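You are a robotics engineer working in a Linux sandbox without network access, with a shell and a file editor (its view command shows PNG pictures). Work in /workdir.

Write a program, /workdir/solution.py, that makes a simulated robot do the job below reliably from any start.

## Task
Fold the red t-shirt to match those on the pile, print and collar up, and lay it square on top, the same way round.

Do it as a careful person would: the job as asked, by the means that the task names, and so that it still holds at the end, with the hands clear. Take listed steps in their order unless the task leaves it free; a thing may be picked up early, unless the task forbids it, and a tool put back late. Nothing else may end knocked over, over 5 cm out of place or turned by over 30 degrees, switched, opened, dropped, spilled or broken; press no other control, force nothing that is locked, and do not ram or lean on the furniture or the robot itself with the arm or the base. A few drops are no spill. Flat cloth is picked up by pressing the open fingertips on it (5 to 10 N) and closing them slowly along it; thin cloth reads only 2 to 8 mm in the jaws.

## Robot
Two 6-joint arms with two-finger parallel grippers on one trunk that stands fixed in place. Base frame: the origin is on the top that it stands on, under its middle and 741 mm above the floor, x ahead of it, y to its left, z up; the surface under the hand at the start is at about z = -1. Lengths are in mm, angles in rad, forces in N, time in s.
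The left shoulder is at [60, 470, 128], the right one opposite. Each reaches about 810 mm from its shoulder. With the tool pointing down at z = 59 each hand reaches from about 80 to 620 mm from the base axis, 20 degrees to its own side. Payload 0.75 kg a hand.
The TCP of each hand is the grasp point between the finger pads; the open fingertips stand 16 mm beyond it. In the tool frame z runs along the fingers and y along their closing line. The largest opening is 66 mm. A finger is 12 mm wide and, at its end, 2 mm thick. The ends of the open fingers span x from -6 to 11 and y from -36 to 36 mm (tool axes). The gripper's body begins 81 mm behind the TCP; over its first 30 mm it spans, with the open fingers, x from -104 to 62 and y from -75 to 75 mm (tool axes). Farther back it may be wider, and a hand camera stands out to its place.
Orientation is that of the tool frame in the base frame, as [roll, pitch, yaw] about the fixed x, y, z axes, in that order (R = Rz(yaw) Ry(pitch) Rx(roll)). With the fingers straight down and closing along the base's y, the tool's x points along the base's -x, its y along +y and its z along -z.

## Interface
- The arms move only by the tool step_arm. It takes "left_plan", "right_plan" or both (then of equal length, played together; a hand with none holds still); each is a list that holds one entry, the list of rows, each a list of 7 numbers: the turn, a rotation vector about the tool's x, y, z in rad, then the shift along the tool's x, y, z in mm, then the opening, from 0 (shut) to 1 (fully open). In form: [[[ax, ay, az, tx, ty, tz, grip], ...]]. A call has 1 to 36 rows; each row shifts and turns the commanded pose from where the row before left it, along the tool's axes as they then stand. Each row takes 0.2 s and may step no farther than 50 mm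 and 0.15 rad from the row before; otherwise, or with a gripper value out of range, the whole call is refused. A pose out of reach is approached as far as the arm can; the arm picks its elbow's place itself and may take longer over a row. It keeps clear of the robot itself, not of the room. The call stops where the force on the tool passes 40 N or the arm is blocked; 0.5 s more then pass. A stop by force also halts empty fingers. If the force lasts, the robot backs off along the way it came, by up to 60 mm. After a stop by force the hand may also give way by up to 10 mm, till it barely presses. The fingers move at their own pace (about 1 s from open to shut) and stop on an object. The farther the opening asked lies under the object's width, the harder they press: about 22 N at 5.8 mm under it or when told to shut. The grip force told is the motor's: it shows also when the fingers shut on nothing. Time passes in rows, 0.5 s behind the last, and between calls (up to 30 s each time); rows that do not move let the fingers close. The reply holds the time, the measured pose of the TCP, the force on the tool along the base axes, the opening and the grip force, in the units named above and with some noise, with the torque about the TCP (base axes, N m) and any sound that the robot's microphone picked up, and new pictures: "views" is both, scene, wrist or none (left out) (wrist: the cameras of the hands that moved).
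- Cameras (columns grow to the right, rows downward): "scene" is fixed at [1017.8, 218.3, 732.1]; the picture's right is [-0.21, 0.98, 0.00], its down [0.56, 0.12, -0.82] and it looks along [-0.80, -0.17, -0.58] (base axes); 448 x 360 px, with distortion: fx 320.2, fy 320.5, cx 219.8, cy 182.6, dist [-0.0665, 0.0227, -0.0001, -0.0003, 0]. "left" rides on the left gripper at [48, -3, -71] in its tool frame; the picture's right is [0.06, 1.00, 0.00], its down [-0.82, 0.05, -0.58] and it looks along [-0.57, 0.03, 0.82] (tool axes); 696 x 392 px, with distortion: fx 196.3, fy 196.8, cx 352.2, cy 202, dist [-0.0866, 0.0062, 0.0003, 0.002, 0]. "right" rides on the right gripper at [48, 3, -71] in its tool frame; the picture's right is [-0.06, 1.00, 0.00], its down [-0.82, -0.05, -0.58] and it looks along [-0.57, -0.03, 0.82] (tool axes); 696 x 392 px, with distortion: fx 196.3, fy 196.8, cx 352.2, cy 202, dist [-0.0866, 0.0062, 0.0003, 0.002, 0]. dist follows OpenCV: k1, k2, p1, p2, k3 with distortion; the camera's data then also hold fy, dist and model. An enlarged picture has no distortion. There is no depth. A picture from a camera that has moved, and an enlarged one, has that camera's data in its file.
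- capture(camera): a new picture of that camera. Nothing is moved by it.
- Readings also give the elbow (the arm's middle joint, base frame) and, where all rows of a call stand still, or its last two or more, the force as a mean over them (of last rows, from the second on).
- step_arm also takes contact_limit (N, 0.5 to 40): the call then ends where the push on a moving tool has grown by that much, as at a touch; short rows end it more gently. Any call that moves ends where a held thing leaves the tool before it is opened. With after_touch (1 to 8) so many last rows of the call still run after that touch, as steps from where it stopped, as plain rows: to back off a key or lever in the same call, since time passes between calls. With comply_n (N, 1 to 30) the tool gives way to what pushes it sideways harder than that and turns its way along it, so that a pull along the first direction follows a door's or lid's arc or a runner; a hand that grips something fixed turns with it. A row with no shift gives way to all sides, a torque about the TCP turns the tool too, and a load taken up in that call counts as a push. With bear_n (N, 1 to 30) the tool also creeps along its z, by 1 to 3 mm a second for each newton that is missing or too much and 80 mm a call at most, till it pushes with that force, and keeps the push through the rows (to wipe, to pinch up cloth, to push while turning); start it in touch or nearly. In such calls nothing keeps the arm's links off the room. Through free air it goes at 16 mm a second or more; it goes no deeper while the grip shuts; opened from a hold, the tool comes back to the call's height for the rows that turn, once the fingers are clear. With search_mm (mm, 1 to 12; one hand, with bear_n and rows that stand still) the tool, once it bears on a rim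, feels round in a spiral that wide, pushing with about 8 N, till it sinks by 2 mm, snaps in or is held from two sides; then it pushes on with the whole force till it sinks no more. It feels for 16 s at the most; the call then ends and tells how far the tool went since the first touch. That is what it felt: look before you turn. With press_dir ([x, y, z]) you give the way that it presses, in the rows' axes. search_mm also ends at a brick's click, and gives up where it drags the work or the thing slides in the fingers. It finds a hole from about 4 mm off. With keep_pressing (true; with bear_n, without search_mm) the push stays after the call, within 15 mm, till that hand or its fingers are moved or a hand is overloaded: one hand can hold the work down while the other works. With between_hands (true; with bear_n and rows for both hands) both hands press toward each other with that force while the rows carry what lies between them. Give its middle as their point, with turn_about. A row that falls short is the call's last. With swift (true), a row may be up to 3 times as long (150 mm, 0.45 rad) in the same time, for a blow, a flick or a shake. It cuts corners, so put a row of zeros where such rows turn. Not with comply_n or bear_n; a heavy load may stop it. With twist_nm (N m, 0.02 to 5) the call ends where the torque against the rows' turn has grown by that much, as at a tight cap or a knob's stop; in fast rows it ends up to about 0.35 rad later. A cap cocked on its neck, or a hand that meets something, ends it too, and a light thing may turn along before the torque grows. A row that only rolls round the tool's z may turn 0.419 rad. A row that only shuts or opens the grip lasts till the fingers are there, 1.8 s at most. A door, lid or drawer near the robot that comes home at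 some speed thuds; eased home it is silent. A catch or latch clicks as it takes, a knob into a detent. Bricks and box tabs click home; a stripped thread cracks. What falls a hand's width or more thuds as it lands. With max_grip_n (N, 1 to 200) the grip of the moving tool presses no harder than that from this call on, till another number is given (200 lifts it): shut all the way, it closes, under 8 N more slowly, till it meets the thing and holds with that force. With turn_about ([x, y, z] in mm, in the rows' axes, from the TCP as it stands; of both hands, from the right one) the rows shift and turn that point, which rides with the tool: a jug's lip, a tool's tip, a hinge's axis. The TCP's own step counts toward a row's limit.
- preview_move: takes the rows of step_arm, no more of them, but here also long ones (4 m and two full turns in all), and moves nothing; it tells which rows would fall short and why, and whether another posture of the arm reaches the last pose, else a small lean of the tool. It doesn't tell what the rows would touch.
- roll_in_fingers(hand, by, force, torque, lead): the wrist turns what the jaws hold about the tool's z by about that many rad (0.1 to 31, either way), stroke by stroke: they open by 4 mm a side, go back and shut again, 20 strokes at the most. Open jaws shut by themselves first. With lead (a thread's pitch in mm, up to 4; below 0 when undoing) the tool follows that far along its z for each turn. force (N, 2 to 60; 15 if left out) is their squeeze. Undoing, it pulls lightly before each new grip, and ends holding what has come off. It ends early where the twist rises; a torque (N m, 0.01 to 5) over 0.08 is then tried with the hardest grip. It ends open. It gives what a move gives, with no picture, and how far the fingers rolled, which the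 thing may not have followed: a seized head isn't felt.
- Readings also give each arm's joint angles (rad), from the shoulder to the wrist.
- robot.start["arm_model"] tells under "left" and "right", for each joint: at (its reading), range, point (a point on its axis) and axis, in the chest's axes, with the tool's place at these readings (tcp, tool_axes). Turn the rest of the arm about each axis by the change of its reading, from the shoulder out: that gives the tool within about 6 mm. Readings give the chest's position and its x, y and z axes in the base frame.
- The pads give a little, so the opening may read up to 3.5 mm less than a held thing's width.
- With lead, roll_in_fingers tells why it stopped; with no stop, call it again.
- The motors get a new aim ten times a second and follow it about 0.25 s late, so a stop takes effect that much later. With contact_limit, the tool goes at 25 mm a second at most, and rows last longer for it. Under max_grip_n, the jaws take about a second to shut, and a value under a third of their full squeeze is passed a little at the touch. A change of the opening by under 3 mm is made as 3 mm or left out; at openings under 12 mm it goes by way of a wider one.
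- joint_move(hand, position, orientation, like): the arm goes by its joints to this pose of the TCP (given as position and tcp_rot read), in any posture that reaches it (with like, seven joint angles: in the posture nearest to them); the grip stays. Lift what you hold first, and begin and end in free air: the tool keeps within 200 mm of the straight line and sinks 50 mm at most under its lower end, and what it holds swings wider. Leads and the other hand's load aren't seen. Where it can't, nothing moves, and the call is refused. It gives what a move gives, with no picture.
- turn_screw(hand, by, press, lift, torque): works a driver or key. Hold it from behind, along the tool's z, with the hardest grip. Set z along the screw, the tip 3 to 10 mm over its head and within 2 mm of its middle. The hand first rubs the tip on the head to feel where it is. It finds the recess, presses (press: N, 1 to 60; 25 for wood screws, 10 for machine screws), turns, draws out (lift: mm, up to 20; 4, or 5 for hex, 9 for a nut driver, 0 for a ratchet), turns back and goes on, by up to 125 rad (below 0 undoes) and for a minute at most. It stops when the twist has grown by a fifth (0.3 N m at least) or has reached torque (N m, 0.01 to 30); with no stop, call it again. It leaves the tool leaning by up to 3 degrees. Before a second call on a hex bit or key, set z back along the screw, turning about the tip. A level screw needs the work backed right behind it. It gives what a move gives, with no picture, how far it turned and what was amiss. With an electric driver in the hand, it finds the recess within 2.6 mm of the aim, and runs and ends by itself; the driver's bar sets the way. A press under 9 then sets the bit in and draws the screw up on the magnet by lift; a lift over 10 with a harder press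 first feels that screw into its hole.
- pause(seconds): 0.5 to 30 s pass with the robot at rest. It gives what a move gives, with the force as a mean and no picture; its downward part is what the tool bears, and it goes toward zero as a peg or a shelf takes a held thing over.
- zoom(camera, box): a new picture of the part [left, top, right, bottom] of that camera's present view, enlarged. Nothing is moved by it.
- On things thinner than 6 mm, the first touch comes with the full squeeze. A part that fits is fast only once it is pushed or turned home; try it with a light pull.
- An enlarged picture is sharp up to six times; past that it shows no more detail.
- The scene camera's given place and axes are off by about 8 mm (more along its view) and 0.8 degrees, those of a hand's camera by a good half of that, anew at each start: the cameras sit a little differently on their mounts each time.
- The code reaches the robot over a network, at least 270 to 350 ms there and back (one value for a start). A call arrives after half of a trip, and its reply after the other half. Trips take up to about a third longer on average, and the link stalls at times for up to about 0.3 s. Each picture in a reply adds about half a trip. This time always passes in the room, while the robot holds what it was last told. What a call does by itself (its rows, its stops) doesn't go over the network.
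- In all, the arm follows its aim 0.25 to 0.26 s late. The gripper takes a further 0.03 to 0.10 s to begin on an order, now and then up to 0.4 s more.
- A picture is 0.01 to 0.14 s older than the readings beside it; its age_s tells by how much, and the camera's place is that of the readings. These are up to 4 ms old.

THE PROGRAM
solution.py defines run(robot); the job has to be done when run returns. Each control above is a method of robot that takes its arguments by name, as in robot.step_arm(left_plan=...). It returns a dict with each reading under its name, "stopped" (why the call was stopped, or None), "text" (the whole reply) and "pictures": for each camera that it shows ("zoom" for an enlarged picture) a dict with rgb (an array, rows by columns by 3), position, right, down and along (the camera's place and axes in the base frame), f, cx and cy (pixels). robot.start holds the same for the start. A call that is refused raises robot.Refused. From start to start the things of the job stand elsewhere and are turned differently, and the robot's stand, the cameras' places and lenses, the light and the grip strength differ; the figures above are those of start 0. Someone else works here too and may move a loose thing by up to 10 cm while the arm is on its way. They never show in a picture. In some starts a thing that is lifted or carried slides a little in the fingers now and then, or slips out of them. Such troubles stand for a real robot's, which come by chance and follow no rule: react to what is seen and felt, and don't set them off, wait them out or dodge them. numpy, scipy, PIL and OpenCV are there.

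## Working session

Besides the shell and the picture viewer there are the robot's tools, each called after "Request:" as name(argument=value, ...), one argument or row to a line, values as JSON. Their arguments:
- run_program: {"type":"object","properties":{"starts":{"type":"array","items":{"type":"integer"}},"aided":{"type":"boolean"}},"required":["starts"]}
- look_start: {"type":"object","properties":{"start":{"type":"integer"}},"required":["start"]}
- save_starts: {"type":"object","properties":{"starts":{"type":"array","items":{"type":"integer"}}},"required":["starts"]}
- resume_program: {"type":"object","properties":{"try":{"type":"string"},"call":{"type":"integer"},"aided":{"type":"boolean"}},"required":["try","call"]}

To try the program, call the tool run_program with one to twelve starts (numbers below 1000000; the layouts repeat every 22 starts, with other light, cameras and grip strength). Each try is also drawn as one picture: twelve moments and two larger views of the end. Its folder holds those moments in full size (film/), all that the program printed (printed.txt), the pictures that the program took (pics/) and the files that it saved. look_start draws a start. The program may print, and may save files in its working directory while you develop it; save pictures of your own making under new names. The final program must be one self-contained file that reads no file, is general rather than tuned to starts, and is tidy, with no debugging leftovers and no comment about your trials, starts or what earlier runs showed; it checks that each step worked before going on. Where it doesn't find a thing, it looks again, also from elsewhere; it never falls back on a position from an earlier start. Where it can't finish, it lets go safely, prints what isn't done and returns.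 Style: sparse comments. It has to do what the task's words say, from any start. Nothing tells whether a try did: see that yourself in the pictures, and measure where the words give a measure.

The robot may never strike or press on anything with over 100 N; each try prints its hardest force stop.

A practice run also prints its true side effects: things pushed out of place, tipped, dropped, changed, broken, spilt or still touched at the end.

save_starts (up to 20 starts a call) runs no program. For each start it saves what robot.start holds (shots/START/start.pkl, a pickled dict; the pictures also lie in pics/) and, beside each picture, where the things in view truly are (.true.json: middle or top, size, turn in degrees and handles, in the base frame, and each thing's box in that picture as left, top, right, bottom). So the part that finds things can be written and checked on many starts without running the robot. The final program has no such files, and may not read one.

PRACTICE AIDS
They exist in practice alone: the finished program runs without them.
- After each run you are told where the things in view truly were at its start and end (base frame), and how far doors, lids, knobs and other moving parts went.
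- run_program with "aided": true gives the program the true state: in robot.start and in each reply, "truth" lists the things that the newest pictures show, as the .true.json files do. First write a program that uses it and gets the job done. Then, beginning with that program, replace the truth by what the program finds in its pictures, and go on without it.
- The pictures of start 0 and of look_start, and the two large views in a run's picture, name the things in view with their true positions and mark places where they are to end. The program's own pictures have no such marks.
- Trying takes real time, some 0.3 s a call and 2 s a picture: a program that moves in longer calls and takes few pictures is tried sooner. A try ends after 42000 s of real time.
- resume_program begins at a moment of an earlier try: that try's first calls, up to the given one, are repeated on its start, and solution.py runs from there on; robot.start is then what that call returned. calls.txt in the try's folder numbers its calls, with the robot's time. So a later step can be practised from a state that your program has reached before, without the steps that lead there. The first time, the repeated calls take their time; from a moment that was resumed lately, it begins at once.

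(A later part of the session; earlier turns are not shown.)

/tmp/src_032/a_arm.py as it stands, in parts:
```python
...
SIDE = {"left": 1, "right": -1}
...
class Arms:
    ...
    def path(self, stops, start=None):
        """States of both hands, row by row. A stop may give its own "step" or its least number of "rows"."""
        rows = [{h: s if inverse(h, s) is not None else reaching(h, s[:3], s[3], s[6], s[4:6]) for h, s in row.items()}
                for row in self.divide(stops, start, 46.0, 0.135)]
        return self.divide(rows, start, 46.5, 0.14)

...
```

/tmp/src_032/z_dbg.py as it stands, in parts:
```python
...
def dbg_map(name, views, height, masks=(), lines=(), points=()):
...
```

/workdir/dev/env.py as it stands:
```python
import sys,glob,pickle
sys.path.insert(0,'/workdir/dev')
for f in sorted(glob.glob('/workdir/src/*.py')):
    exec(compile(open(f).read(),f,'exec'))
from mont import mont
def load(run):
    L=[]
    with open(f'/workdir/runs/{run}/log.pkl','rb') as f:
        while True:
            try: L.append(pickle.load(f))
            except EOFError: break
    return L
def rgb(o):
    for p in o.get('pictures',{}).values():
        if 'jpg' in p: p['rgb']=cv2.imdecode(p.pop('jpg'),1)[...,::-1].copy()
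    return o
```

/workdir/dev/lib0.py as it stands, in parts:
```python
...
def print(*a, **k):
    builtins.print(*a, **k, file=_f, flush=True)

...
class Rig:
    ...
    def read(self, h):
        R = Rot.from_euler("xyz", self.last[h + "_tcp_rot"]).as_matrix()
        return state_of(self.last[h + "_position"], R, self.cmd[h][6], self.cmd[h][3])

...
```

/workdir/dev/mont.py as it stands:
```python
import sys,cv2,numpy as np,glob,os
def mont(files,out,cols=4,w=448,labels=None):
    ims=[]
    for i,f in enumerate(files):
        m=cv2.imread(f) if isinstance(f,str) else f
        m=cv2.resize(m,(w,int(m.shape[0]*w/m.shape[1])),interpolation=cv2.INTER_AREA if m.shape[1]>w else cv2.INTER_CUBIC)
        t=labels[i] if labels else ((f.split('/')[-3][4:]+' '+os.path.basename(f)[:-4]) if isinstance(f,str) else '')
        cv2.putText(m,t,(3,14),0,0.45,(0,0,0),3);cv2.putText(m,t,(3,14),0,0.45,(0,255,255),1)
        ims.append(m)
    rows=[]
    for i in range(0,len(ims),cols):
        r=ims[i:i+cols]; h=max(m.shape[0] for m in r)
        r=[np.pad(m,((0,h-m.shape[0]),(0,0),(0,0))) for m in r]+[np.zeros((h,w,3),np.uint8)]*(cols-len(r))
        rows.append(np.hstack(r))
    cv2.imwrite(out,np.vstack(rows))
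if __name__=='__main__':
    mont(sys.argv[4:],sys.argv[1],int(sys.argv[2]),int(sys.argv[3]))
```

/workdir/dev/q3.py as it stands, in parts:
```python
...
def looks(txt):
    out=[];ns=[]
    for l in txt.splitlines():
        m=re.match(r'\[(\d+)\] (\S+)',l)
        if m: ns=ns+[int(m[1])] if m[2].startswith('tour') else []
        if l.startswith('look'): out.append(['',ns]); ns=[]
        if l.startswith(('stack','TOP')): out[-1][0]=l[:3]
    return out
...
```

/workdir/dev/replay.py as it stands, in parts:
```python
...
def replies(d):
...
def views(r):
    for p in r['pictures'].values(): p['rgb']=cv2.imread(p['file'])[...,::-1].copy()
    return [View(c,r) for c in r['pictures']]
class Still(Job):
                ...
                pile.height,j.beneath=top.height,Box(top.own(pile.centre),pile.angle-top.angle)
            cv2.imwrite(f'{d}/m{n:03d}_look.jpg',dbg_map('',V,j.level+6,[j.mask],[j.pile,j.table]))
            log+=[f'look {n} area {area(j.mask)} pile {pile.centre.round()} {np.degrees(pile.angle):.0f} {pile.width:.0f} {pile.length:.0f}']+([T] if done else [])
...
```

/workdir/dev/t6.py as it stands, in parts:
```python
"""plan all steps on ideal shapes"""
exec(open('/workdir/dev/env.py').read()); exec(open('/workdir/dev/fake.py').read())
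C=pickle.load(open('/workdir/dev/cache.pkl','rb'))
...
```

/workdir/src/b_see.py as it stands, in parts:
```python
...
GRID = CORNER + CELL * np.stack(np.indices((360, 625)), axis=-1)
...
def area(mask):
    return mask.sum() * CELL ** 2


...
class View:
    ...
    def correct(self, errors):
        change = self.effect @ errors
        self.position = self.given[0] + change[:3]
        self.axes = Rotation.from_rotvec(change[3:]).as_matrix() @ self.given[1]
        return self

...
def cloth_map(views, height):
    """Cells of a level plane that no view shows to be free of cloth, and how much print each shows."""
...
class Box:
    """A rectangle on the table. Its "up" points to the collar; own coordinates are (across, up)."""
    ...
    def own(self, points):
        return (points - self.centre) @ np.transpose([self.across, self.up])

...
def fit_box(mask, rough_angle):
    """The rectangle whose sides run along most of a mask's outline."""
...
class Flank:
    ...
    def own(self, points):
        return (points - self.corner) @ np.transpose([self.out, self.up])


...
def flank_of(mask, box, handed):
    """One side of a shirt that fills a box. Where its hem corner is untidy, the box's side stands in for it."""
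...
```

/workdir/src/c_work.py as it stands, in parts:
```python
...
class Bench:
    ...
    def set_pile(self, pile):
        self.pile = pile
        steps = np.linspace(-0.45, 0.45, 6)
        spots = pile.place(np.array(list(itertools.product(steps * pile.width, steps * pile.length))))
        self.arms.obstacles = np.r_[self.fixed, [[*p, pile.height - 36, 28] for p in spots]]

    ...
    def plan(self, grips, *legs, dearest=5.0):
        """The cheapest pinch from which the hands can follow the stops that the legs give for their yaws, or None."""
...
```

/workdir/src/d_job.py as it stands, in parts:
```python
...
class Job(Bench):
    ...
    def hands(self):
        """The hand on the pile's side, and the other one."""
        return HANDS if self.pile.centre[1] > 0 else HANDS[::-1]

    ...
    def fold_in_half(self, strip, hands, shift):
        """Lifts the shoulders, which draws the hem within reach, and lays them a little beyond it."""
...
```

View /workdir/pics/a.png

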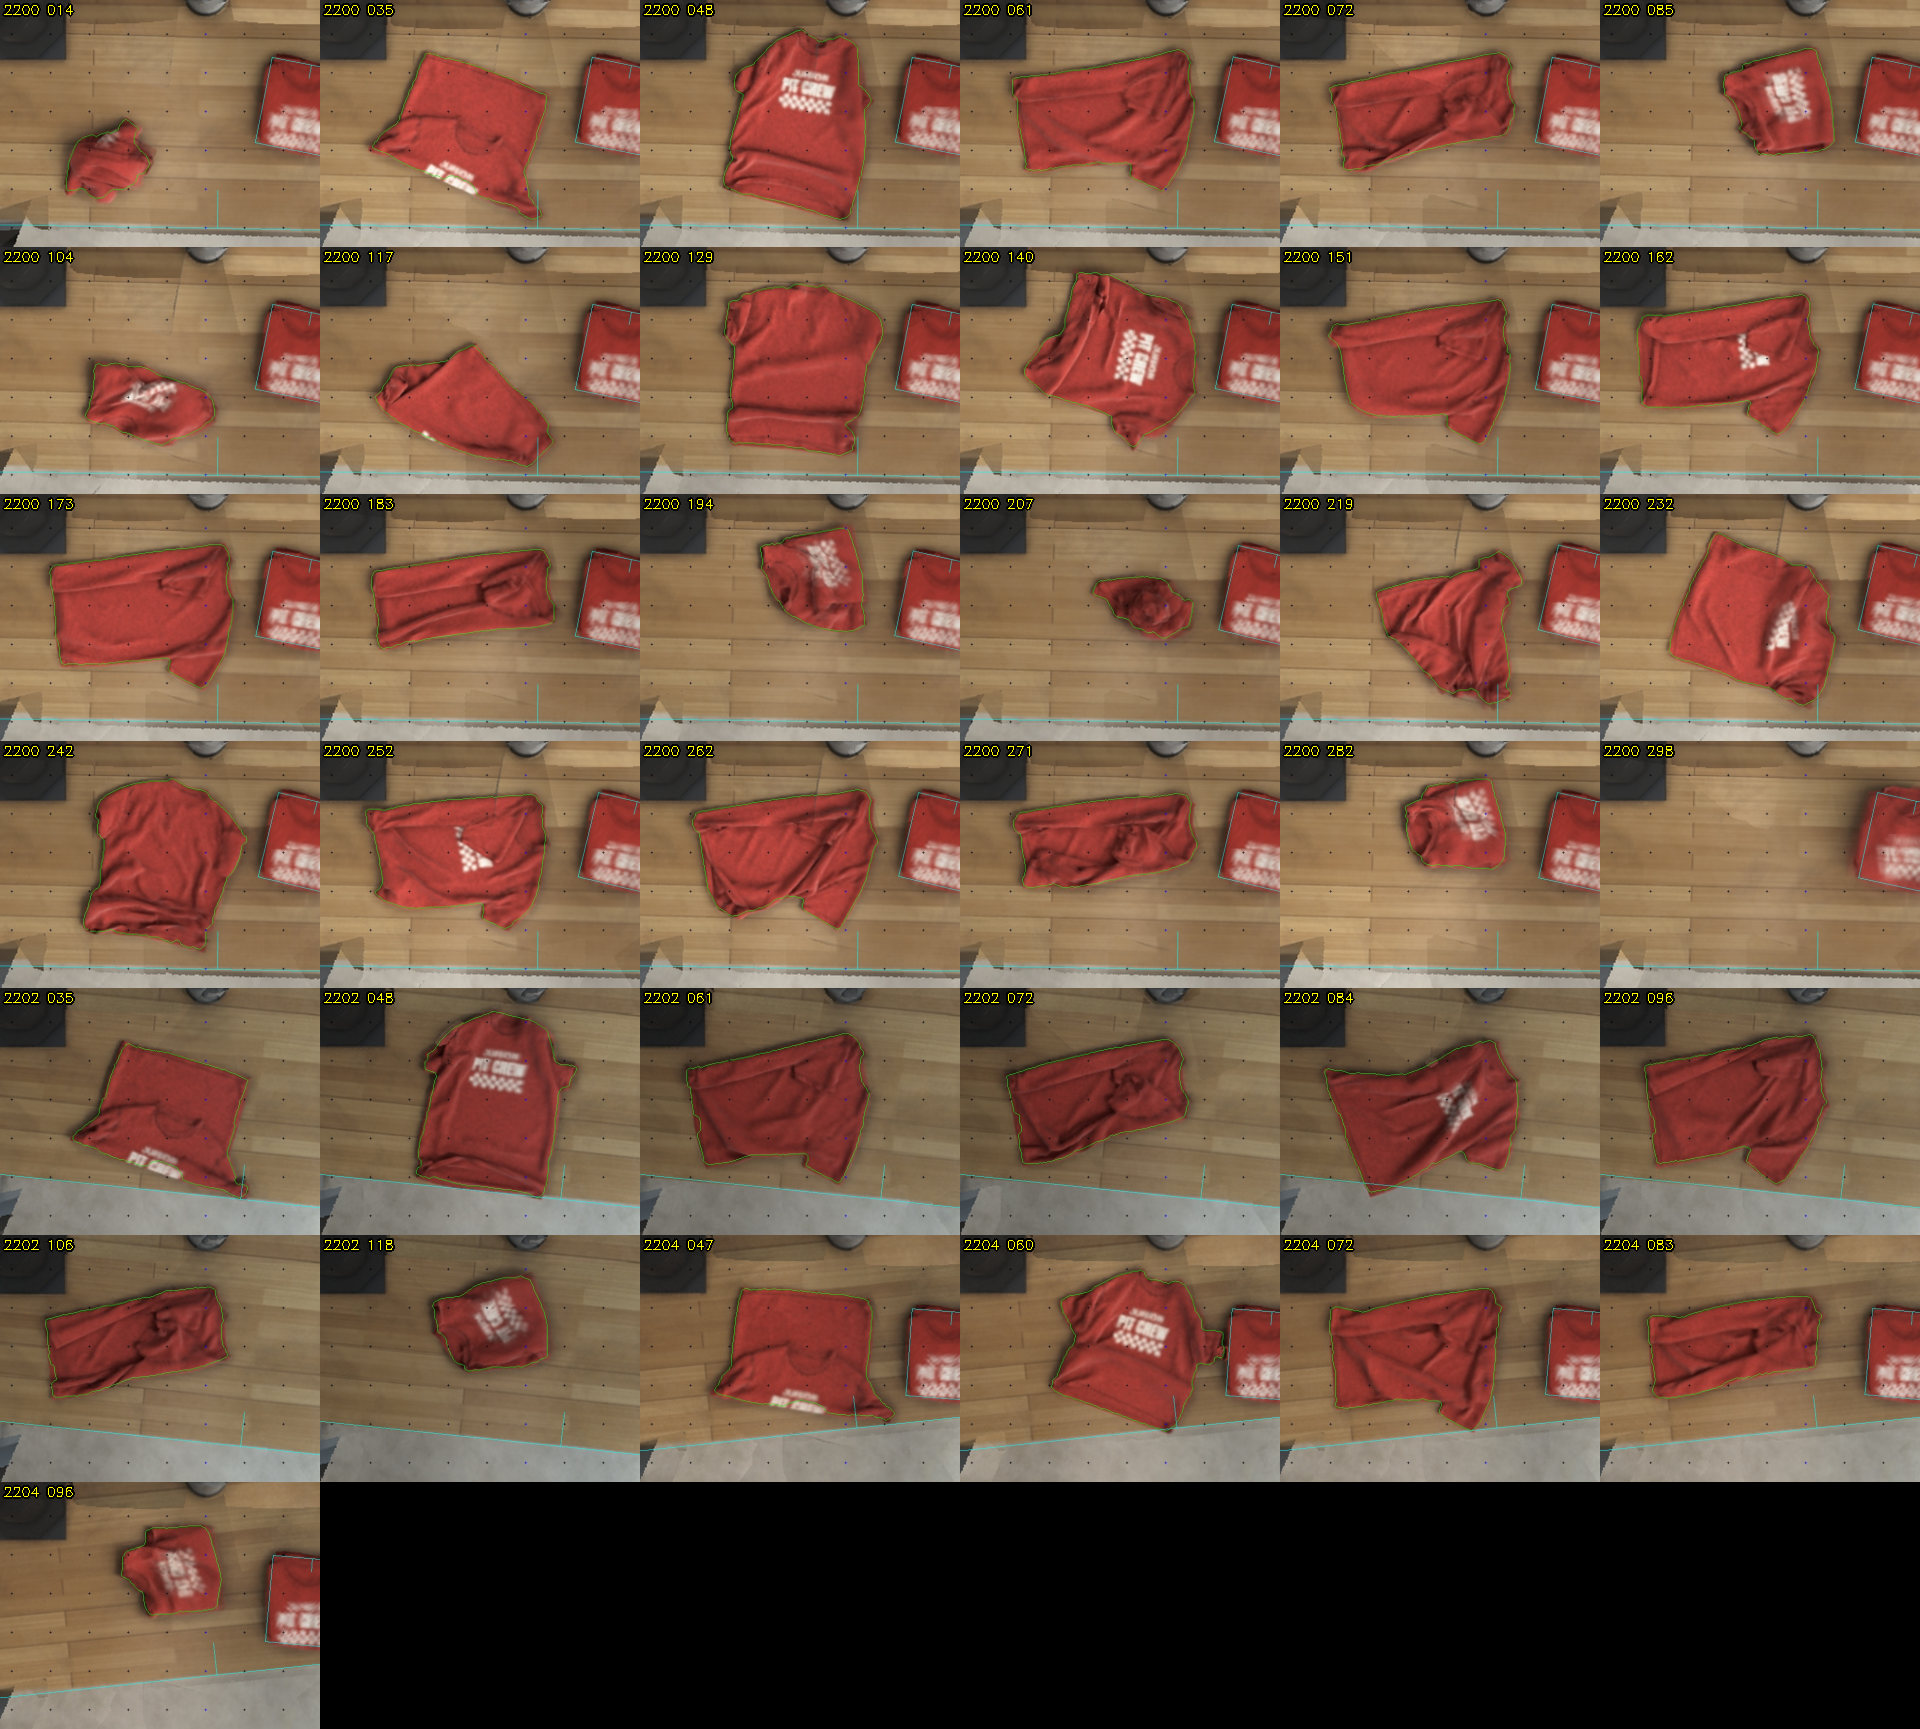

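```bash
cd /workdir && cat > dev/q33.py <<'E'
"""second fold: flap at the hem against the strip's and packet's widths (final builds and debug builds)"""
__name__='x'
exec(open('/workdir/dev/replay.py').read())
import re
for d in sys.argv[1:]:
    try: ms=pickle.load(open(d+('/looks.pkl' if os.path.exists(d+'/looks.pkl') else '/masks.pkl'),'rb'))
    except FileNotFoundError: continue
    top=re.findall(r'^TOP \[.*?\] (\d+) (\d+)',open(d+'/verbose.txt').read(),re.M)
    for k,m in enumerate(ms[:-1]):
        M,M2=m['mask'],ms[k+1]['mask']; pr=lambda m:area((m['ink']>.4)&m['mask'])
        if not(105000<area(M)<140000 and 75000<area(M2)<105000 and pr(m)<600 and pr(ms[k+1])<600): continue
        s=np.sign(m['pile']['centre'][1]); W=m['pile']['width']; box=fit_box(M,s*1.72); f=flank_of(M,box,-s)
        if not f.straight: continue
        out,up=f.own(GRID[M]).T; rungs=np.arange(30,f.length-50,10); slope,far=theilslopes([out[abs(up-r)<5].min() for r in rungs],rungs,method='joint')[:2]
        cu=up[abs(out-out.max()+25)<5].mean(); sur=out.max()-far-slope*cu-(420-((335-W)/2+5))
        b=fit_box(M2,f.angle); a,u=b.own(GRID[M2]).T; w=lambda r:np.ptp(a[abs(u-r)<6])
        row=f'W {W:.0f} hemflap {-(far+slope*29+W):.0f} chestflap {-(far+slope*cu+W):.0f} surplus {sur:3.0f} strip {b.width:.0f} {[round(w(u.min()+r)) for r in (25,70,150,250,350)]}'
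        if k+2<len(ms) and 35000<area(ms[k+2]['mask'])<60000:
            p=fit_box(ms[k+2]['mask'],f.angle); row+=f' packet {p.width:.0f} {p.length:.0f}'
        print(d[5:8],d[14:].ljust(4),row,top[-1:] )
E
python3 dev/q33.py runs/030_* runs/031_* runs/032_*
```

```text
030 1003 W 204 hemflap 57 chestflap 59 surplus  -1 strip 207 [207, 208, 204, 207, 208] packet 219 273 []
030 1003 W 204 hemflap 79 chestflap 33 surplus  -8 strip 205 [203, 206, 204, 210, 202] packet 214 248 []
030 1004 W 206 hemflap 54 chestflap 82 surplus  12 strip 204 [206, 204, 203, 202, 203] packet 208 234 [('220', '226')]
030 1005 W 214 hemflap 62 chestflap 25 surplus  -5 strip 209 [212, 208, 202, 209, 212] packet 222 228 [('245', '226')]
030 1006 W 206 hemflap 56 chestflap 66 surplus  13 strip 199 [183, 193, 198, 199, 201] packet 204 234 [('213', '214')]
030 1007 W 210 hemflap 53 chestflap 69 surplus  -2 strip 209 [212, 213, 211, 207, 202] packet 218 243 [('230', '240')]
030 1009 W 199 hemflap 73 chestflap 86 surplus  15 strip 193 [181, 188, 191, 192, 196] packet 197 254 [('206', '236')]
030 990  W 207 hemflap 71 chestflap 61 surplus  12 strip 201 [187, 188, 202, 204, 202] packet 210 235 [('208', '181')]
030 992  W 209 hemflap 54 chestflap 83 surplus  10 strip 202 [202, 203, 202, 198, 198] packet 217 250 [('213', '240')]
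030 995  W 207 hemflap 50 chestflap 63 surplus -25 strip 207 [212, 210, 206, 201, 213] packet 214 238 []
030 998  W 213 hemflap 60 chestflap 58 surplus  11 strip 205 [200, 205, 207, 204, 203] packet 214 247 [('228', '228')]
030 999  W 209 hemflap 65 chestflap 58 surplus  15 strip 203 [204, 206, 199, 204, 203] packet 211 240 [('220', '225')]
031 1113 W 205 hemflap 51 chestflap 52 surplus   6 strip 193 [184, 191, 196, 193, 192] packet 205 232 [('207', '214')]
031 1157 W 208 hemflap 45 chestflap 92 surplus  29 strip 192 [201, 198, 182, 184, 192] packet 202 240 [('207', '223')]
031 1307 W 208 hemflap 57 chestflap 78 surplus  20 strip 199 [203, 205, 197, 200, 202] packet 207 249 [('233', '237')]
031 1329 W 207 hemflap 64 chestflap 70 surplus   3 strip 195 [187, 191, 198, 197, 196] packet 202 231 [('216', '225')]
031 1982 W 212 hemflap 55 chestflap 62 surplus -11 strip 203 [196, 197, 205, 201, 202] packet 209 253 [('232', '230')]
031 1985 W 204 hemflap 65 chestflap 75 surplus  17 strip 196 [189, 192, 195, 194, 199] packet 200 220 [('212', '207')]
031 1993 W 205 hemflap 60 chestflap 79 surplus  11 strip 193 [199, 197, 193, 193, 194] packet 203 249 [('211', '239')]
031 1995 W 210 hemflap 61 chestflap 76 surplus   5 strip 208 [195, 198, 209, 215, 209] packet 217 252 [('232', '226')]
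031 1996 W 207 hemflap 55 chestflap 77 surplus  20 strip 191 [193, 201, 189, 186, 193] packet 210 221 [('209', '214')]
031 2000 W 208 hemflap 52 chestflap 60 surplus   8 strip 198 [208, 207, 200, 195, 195] packet 207 244 [('212', '234')]
032 2200 W 207 hemflap 35 chestflap 40 surplus  -4 strip 214 [223, 223, 216, 210, 212] packet 256 239 [('217', '217')]
032 2200 W 205 hemflap 58 chestflap 72 surplus  14 strip 197 [200, 197, 195, 197, 199] packet 254 235 [('217', '217')]
032 2200 W 205 hemflap 81 chestflap 46 surplus   5 strip 203 [197, 199, 214, 207, 199] packet 216 241 [('217', '217')]
032 2201 W 205 hemflap 60 chestflap 54 surplus  -5 strip 199 [186, 189, 199, 196, 201] packet 204 230 [('219', '226')]
032 2202 W 211 hemflap 44 chestflap 47 surplus  19 strip 227 [239, 247, 238, 223, 220] [('220', '247')]
032 2202 W 205 hemflap 51 chestflap 72 surplus  18 strip 206 [205, 214, 206, 204, 212] packet 220 261 [('220', '247')]
032 2203 W 208 hemflap 56 chestflap 62 surplus  -2 strip 205 [200, 201, 206, 204, 204] packet 210 244 [('226', '239')]
032 2204 W 205 hemflap 40 chestflap 68 surplus  12 strip 196 [213, 213, 203, 197, 193] packet 221 223 [('222', '208')]
032 2205 W 207 hemflap 54 chestflap 78 surplus  10 strip 204 [202, 203, 206, 202, 200] packet 206 241 [('218', '225')]
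032 2206 W 206 hemflap 58 chestflap 77 surplus  17 strip 214 [196, 213, 214, 214, 215] packet 217 234 [('227', '227')]
032 2207 W 206 hemflap 49 chestflap 58 surplus   3 strip 200 [207, 208, 201, 195, 198] packet 206 249 [('223', '235')]
032 2208 W 211 hemflap 56 chestflap 72 surplus   8 strip 207 [206, 205, 207, 203, 207] packet 215 240 [('240', '231')]
032 2209 W 208 hemflap 57 chestflap 80 surplus  19 strip 213 [214, 214, 204, 208, 218] packet 221 243 [('241', '237')]
032 2210 W 210 hemflap 46 chestflap 67 surplus   8 strip 211 [218, 214, 209, 206, 210] packet 221 244 [('230', '229')]
```

```bash
cd /workdir && cat dev/fake.py | cut -c1-200; cat > dev/q34.py <<'E'
__name__='x'
exec(open('/workdir/dev/replay.py').read()); exec(open('/workdir/dev/fake.py').read())
d=sys.argv[1]; RS=replies(d); ns=sorted(RS); ms={m['n']:m for m in pickle.load(open(d+'/looks.pkl','rb'))}; ims=[]
dbg=print
def box(v):
    b=Box(v['centre'],v['angle']); vars(b).update(v); return b
for n in map(int,sys.argv[2:]):
    m=ms[n]; j=Still(); j.errors,j.level,j.floor,j.mask,j.ink,j.table=m['errors'],m['level'],m['level'],m['mask'],m['ink'].astype(np.float32),box(m['table']); j.set_pile(box(m['pile']))
    j.take=lambda g,*l,**k:print('PLAN',j.plan(g,*l,**k) is not None) and False
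    b=fit_box(j.mask,1.72*SIDE[j.hands[0]])
    for shift in (0,25,50): j.fold_in_half(b,j.hands,shift)
    i=ns.index(n); V=[v.correct(j.errors) for v in views(RS[ns[i+2]])]
    ims+=[cv2.imread(f'{d}/m{n:03d}_look.jpg')[130:640,200:860],dbg_map('',V,j.level+8,[cloth_map(V,j.level+8)[0]],[b])[130:640,200:860],[v for v in V if v.camera=='scene'][0].data['rgb'][60:300,80:380,::-1].copy(),cv2.imread(f'{d}/m{ns[i+5]:03d}_look.jpg')[130:640,200:860]]
mont(ims,'pics/a.png',4,480)
E
python3 dev/q34.py runs/032_start2200 72 183 271 | cut -c1-230
```

```text
"""A stand-in robot: follows rows exactly, checks their limits, replays pictures of nothing."""
class Fake:
    class Refused(Exception): pass
    def __init__(self, start):
        self.start = start; self.t = 0; self.o = dict(start)
        self.pose = {h: (np.array(start[h + "_position"], float), Rotation.from_euler("xyz", start[h + "_tcp_rot"]).as_matrix()) for h in HANDS}
    def preview_move(self, **kw): return {'text': 'ok'}
    def step_arm(self, **kw):
        o = dict(self.o, stopped=None, text="", pictures={})
        k = 3 if kw.get("swift") else 1
        for h in HANDS:
            if h + "_plan" not in kw: continue
            p, R = self.pose[h]
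            for r in kw[h + "_plan"][0]:
                assert np.linalg.norm(r[:3]) <= .15 * k and np.linalg.norm(r[3:6]) <= 50 * k, r
                p = p + R @ r[3:6]; R = R @ Rotation.from_rotvec(r[:3]).as_matrix()
                q = inverse(h, state_of(h, p + 16 * R[:, 2], R, 0))
                if q is None: print("OUT OF REACH", h, state_of(h, p + 16 * R[:, 2], R, 0).round(2), np.round(o[h + "_joint angles"], 2))
                else: m = -SIDE[h]; o[h + "_joint angles"] = list(np.insert(q * [m, 1, 1, m, 1, m], 2, 0))
            self.pose[h] = p, R; n = len(kw[h + "_plan"][0])
            o[h + "_position"] = list(p); o[h + "_tcp_rot"] = list(Rotation.from_matrix(R).as_euler("xyz")); o[h + "_gripper_width"] = max(3, r[6] * 66)
        self.t += n * .2 + .85; o["t"] = round(self.t, 1); self.o = o
        return o
fold_in_half [ 293. -159.] 214 454 235.04289390436878 {'left': array([-87.828712  , 202.56363426]), 'right': array([ 90.71643387, 169.97776368])} 285 89.6370336790975
plan 0.68 0 [] {'left': [161.45, 45.04, -6.41, -2.94, 0.01, -0.06, 0.73], 'right': [342.9, 48.86, -6.41, 0.2, 0.21, -0.02, 0.73]}
PLAN True
fold_in_half [ 293. -159.] 214 454 235.04289390436878 {'left': array([-87.828712  , 202.56363426]), 'right': array([ 90.71643387, 169.97776368])} 285 89.6370336790975
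plan 0.68 0 [] {'left': [161.45, 45.04, -6.41, -2.94, 0.01, -0.06, 0.73], 'right': [342.9, 48.86, -6.41, 0.2, 0.21, -0.02, 0.73]}
PLAN True
fold_in_half [ 293. -159.] 214 454 235.04289390436878 {'left': array([-87.828712  , 202.56363426]), 'right': array([ 90.71643387, 169.97776368])} 285 89.6370336790975
plan 0.68 0 [] {'left': [161.45, 45.04, -6.41, -2.94, 0.01, -0.06, 0.73], 'right': [342.9, 48.86, -6.41, 0.2, 0.21, -0.02, 0.73]}
PLAN True
fold_in_half [ 276. -164.] 197 455 230.2082799526854 {'left': array([-80.14800146, 193.0052574 ]), 'right': array([ 86.35525835, 191.4843742 ])} 300 89.2010997157476
plan 1.41 0 [] {'left': [168.16, 40.48, -6.41, -3.01, 0.11, -0.05, 0.73], 'right': [327.04, 60.0, -6.41, 0.39, 0.21, 0.02, 0.75]}
PLAN True
fold_in_half [ 276. -164.] 197 455 230.2082799526854 {'left': array([-80.14800146, 193.0052574 ]), 'right': array([ 86.35525835, 191.4843742 ])} 300 89.2010997157476
plan 1.41 0 [] {'left': [168.16, 40.48, -6.41, -3.01, 0.11, -0.05, 0.73], 'right': [327.04, 60.0, -6.41, 0.39, 0.21, 0.02, 0.75]}
PLAN True
fold_in_half [ 276. -164.] 197 455 230.2082799526854 {'left': array([-80.14800146, 193.0052574 ]), 'right': array([ 86.35525835, 191.4843742 ])} 300 89.2010997157476
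plan 1.41 0 [] {'left': [168.16, 40.48, -6.41, -3.01, 0.11, -0.05, 0.73], 'right': [327.04, 60.0, -6.41, 0.39, 0.21, 0.02, 0.75]}
PLAN True
fold_in_half [ 267. -152.] 204 443 224.71130363032617 {'left': array([-77.34832815, 185.92898935]), 'right': array([ 76.36056862, 173.33013337])} 285 101.06462477616878
plan 1.21 0 [] {'left': [162.41, 45.71, -6.41, -3.01, 0.11, -0.05, 0.73], 'right': [310.07, 52.57, -6.41, 0.39, 0.12, -0.02, 0.75]}
PLAN True
fold_in_half [ 267. -152.] 204 443 224.71130363032617 {'left': array([-77.34832815, 185.92898935]), 'right': array([ 76.36056862, 173.33013337])} 285 101.06462477616878
plan 1.21 0 [] {'left': [162.41, 45.71, -6.41, -3.01, 0.11, -0.05, 0.73], 'right': [310.07, 52.57, -6.41, 0.39, 0.12, -0.02, 0.75]}
PLAN True
fold_in_half [ 267. -152.] 204 443 224.71130363032617 {'left': array([-77.34832815, 185.92898935]), 'right': array([ 76.36056862, 173.33013337])} 285 101.06462477616878
plan 1.21 0 [] {'left': [162.41, 45.71, -6.41, -3.01, 0.11, -0.05, 0.73], 'right': [310.07, 52.57, -6.41, 0.39, 0.12, -0.02, 0.75]}
PLAN True
```

View /workdir/pics/a.png

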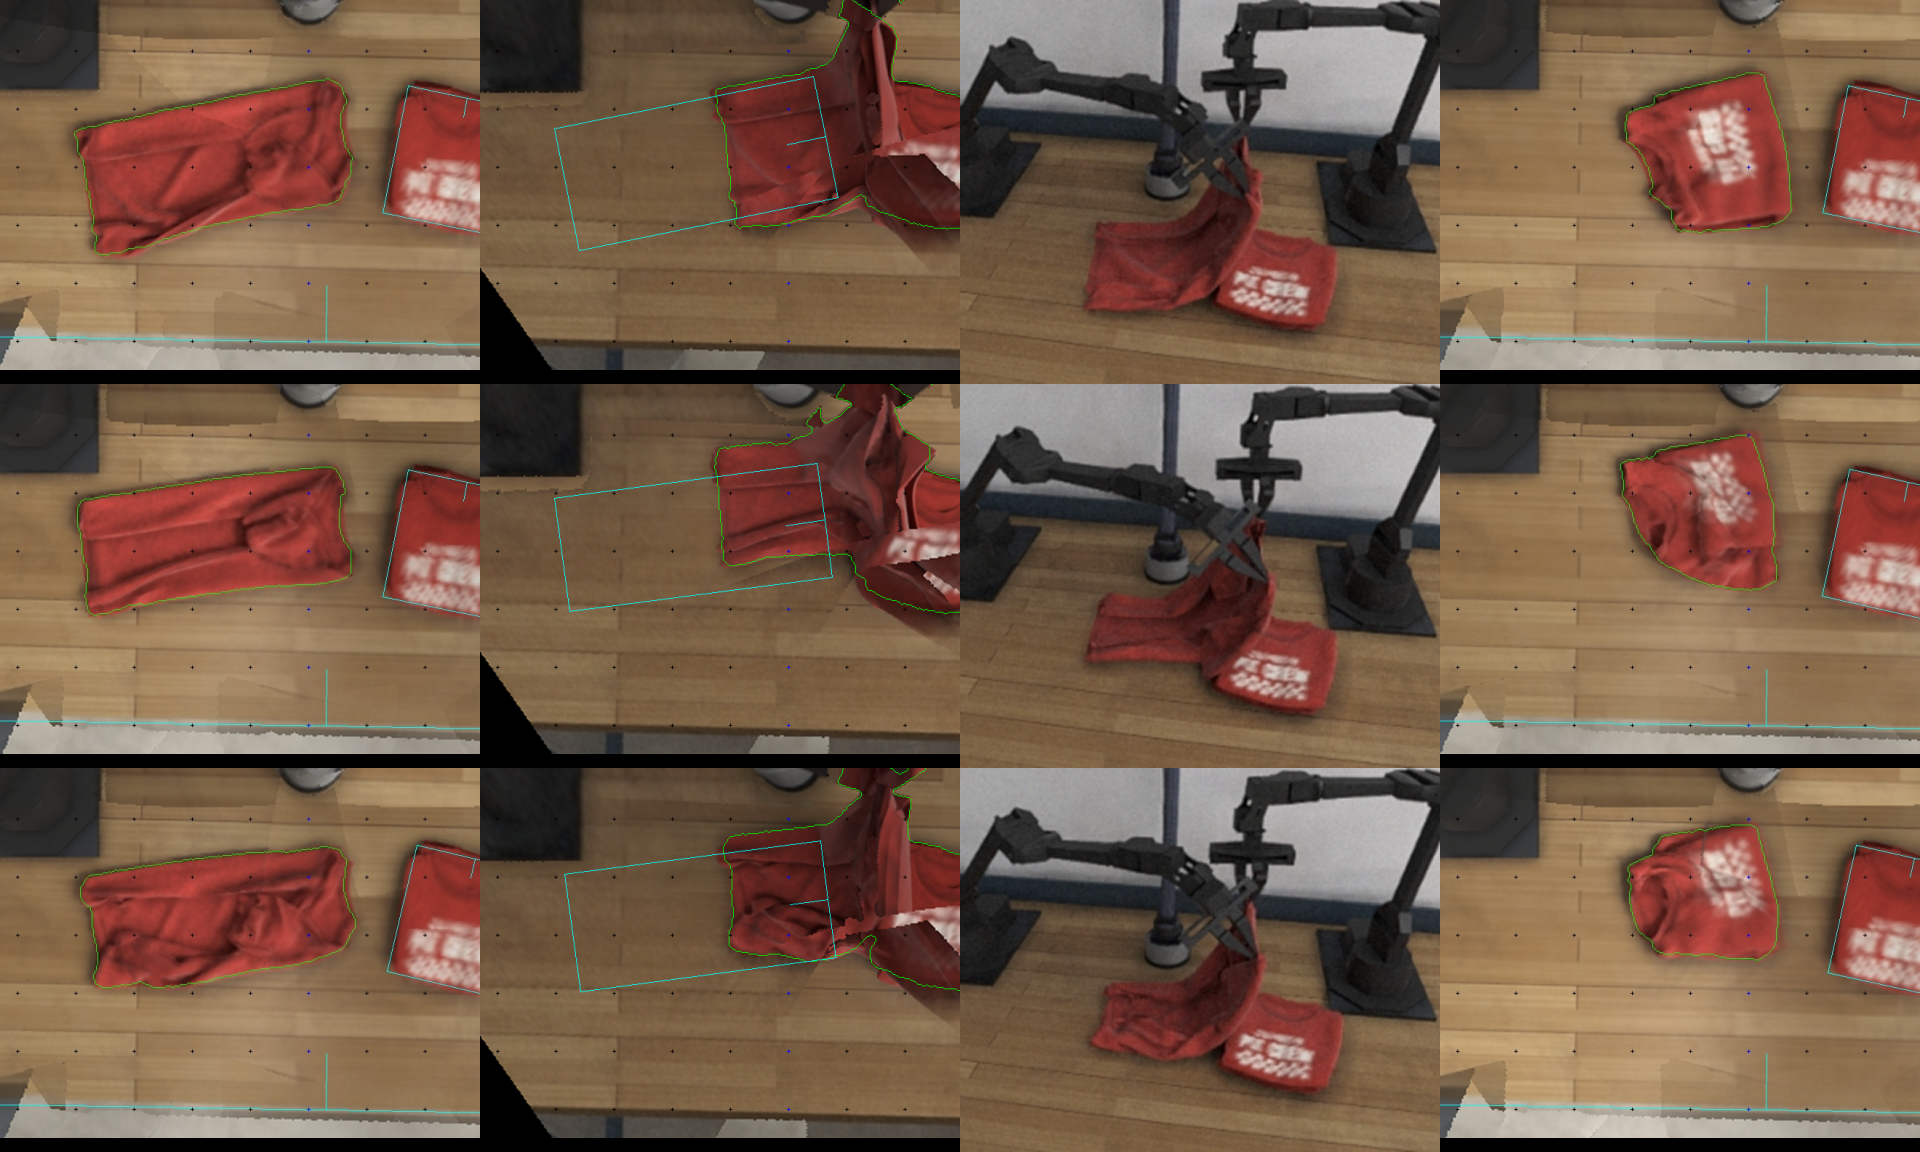

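```bash
cd /workdir && python3 - <<'E'
import sys,glob,cv2; sys.path.insert(0,'dev')
from mont import mont
ims=[];labs=[]
for s,ns in ((2204,(60,72,83,96)),(2200,(151,162,173,183)),(2202,(48,61,72,84))):
    for n in ns:
        ims.append(cv2.imread(f'runs/032_start{s}/m{n:03d}_look.jpg')[170:610,260:740]); labs.append(f'{s} {n}')
mont(ims,'pics/a.png',4,490,labs)
E
```

```text
(no output)
```

View /workdir/pics/a.png

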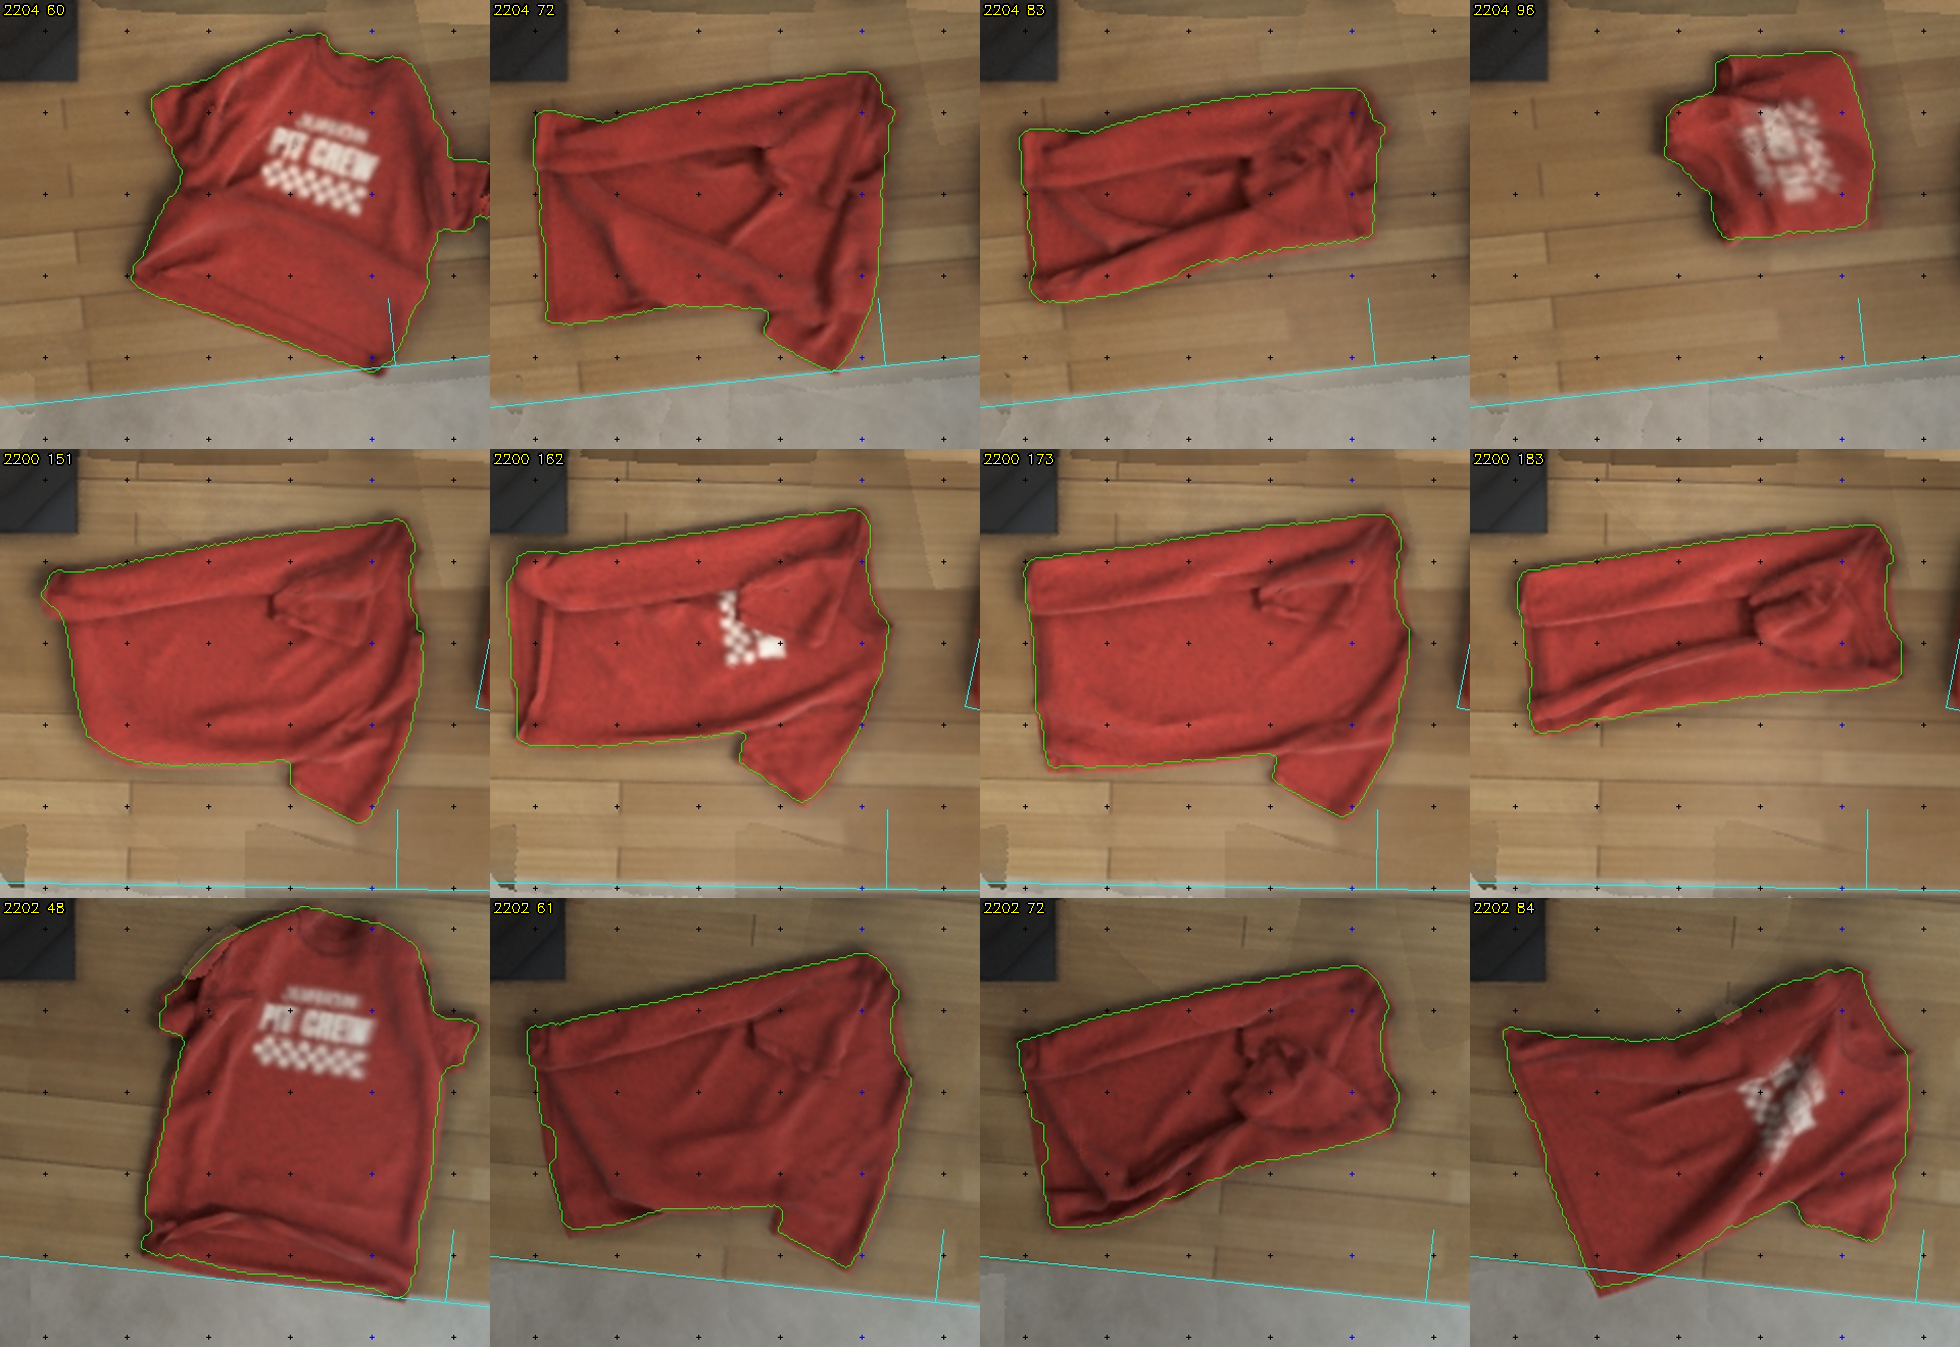

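```bash
cd /workdir && cat > dev/q35.py <<'E'
"""spread and first fold of tries of the final build"""
exec(open('/workdir/dev/env.py').read())
ims=[];labs=[]
for d in sys.argv[1:]:
    ms=pickle.load(open(d+'/looks.pkl','rb')); pr=lambda m:area((m['ink']>.4)&m['mask'])
    k=next(k for k in range(1,len(ms)) if pr(ms[k-1])>8000 and pr(ms[k])<600 and area(ms[k]['mask'])>1e5)
    for m in ms[k-1:k+2]:
        im=cv2.imread(f'{d}/m{m["n"]:03d}_look.jpg'); im=im if m['pile']['centre'][1]>0 else im[:,::-1]
        ims.append(im[170:610,260:740].copy()); labs.append(f'{d[14:]} {m["n"]}')
mont(ims,'pics/a.png',6,330,labs)
E
python3 dev/q35.py runs/032_*
```

```text
(no output)
```

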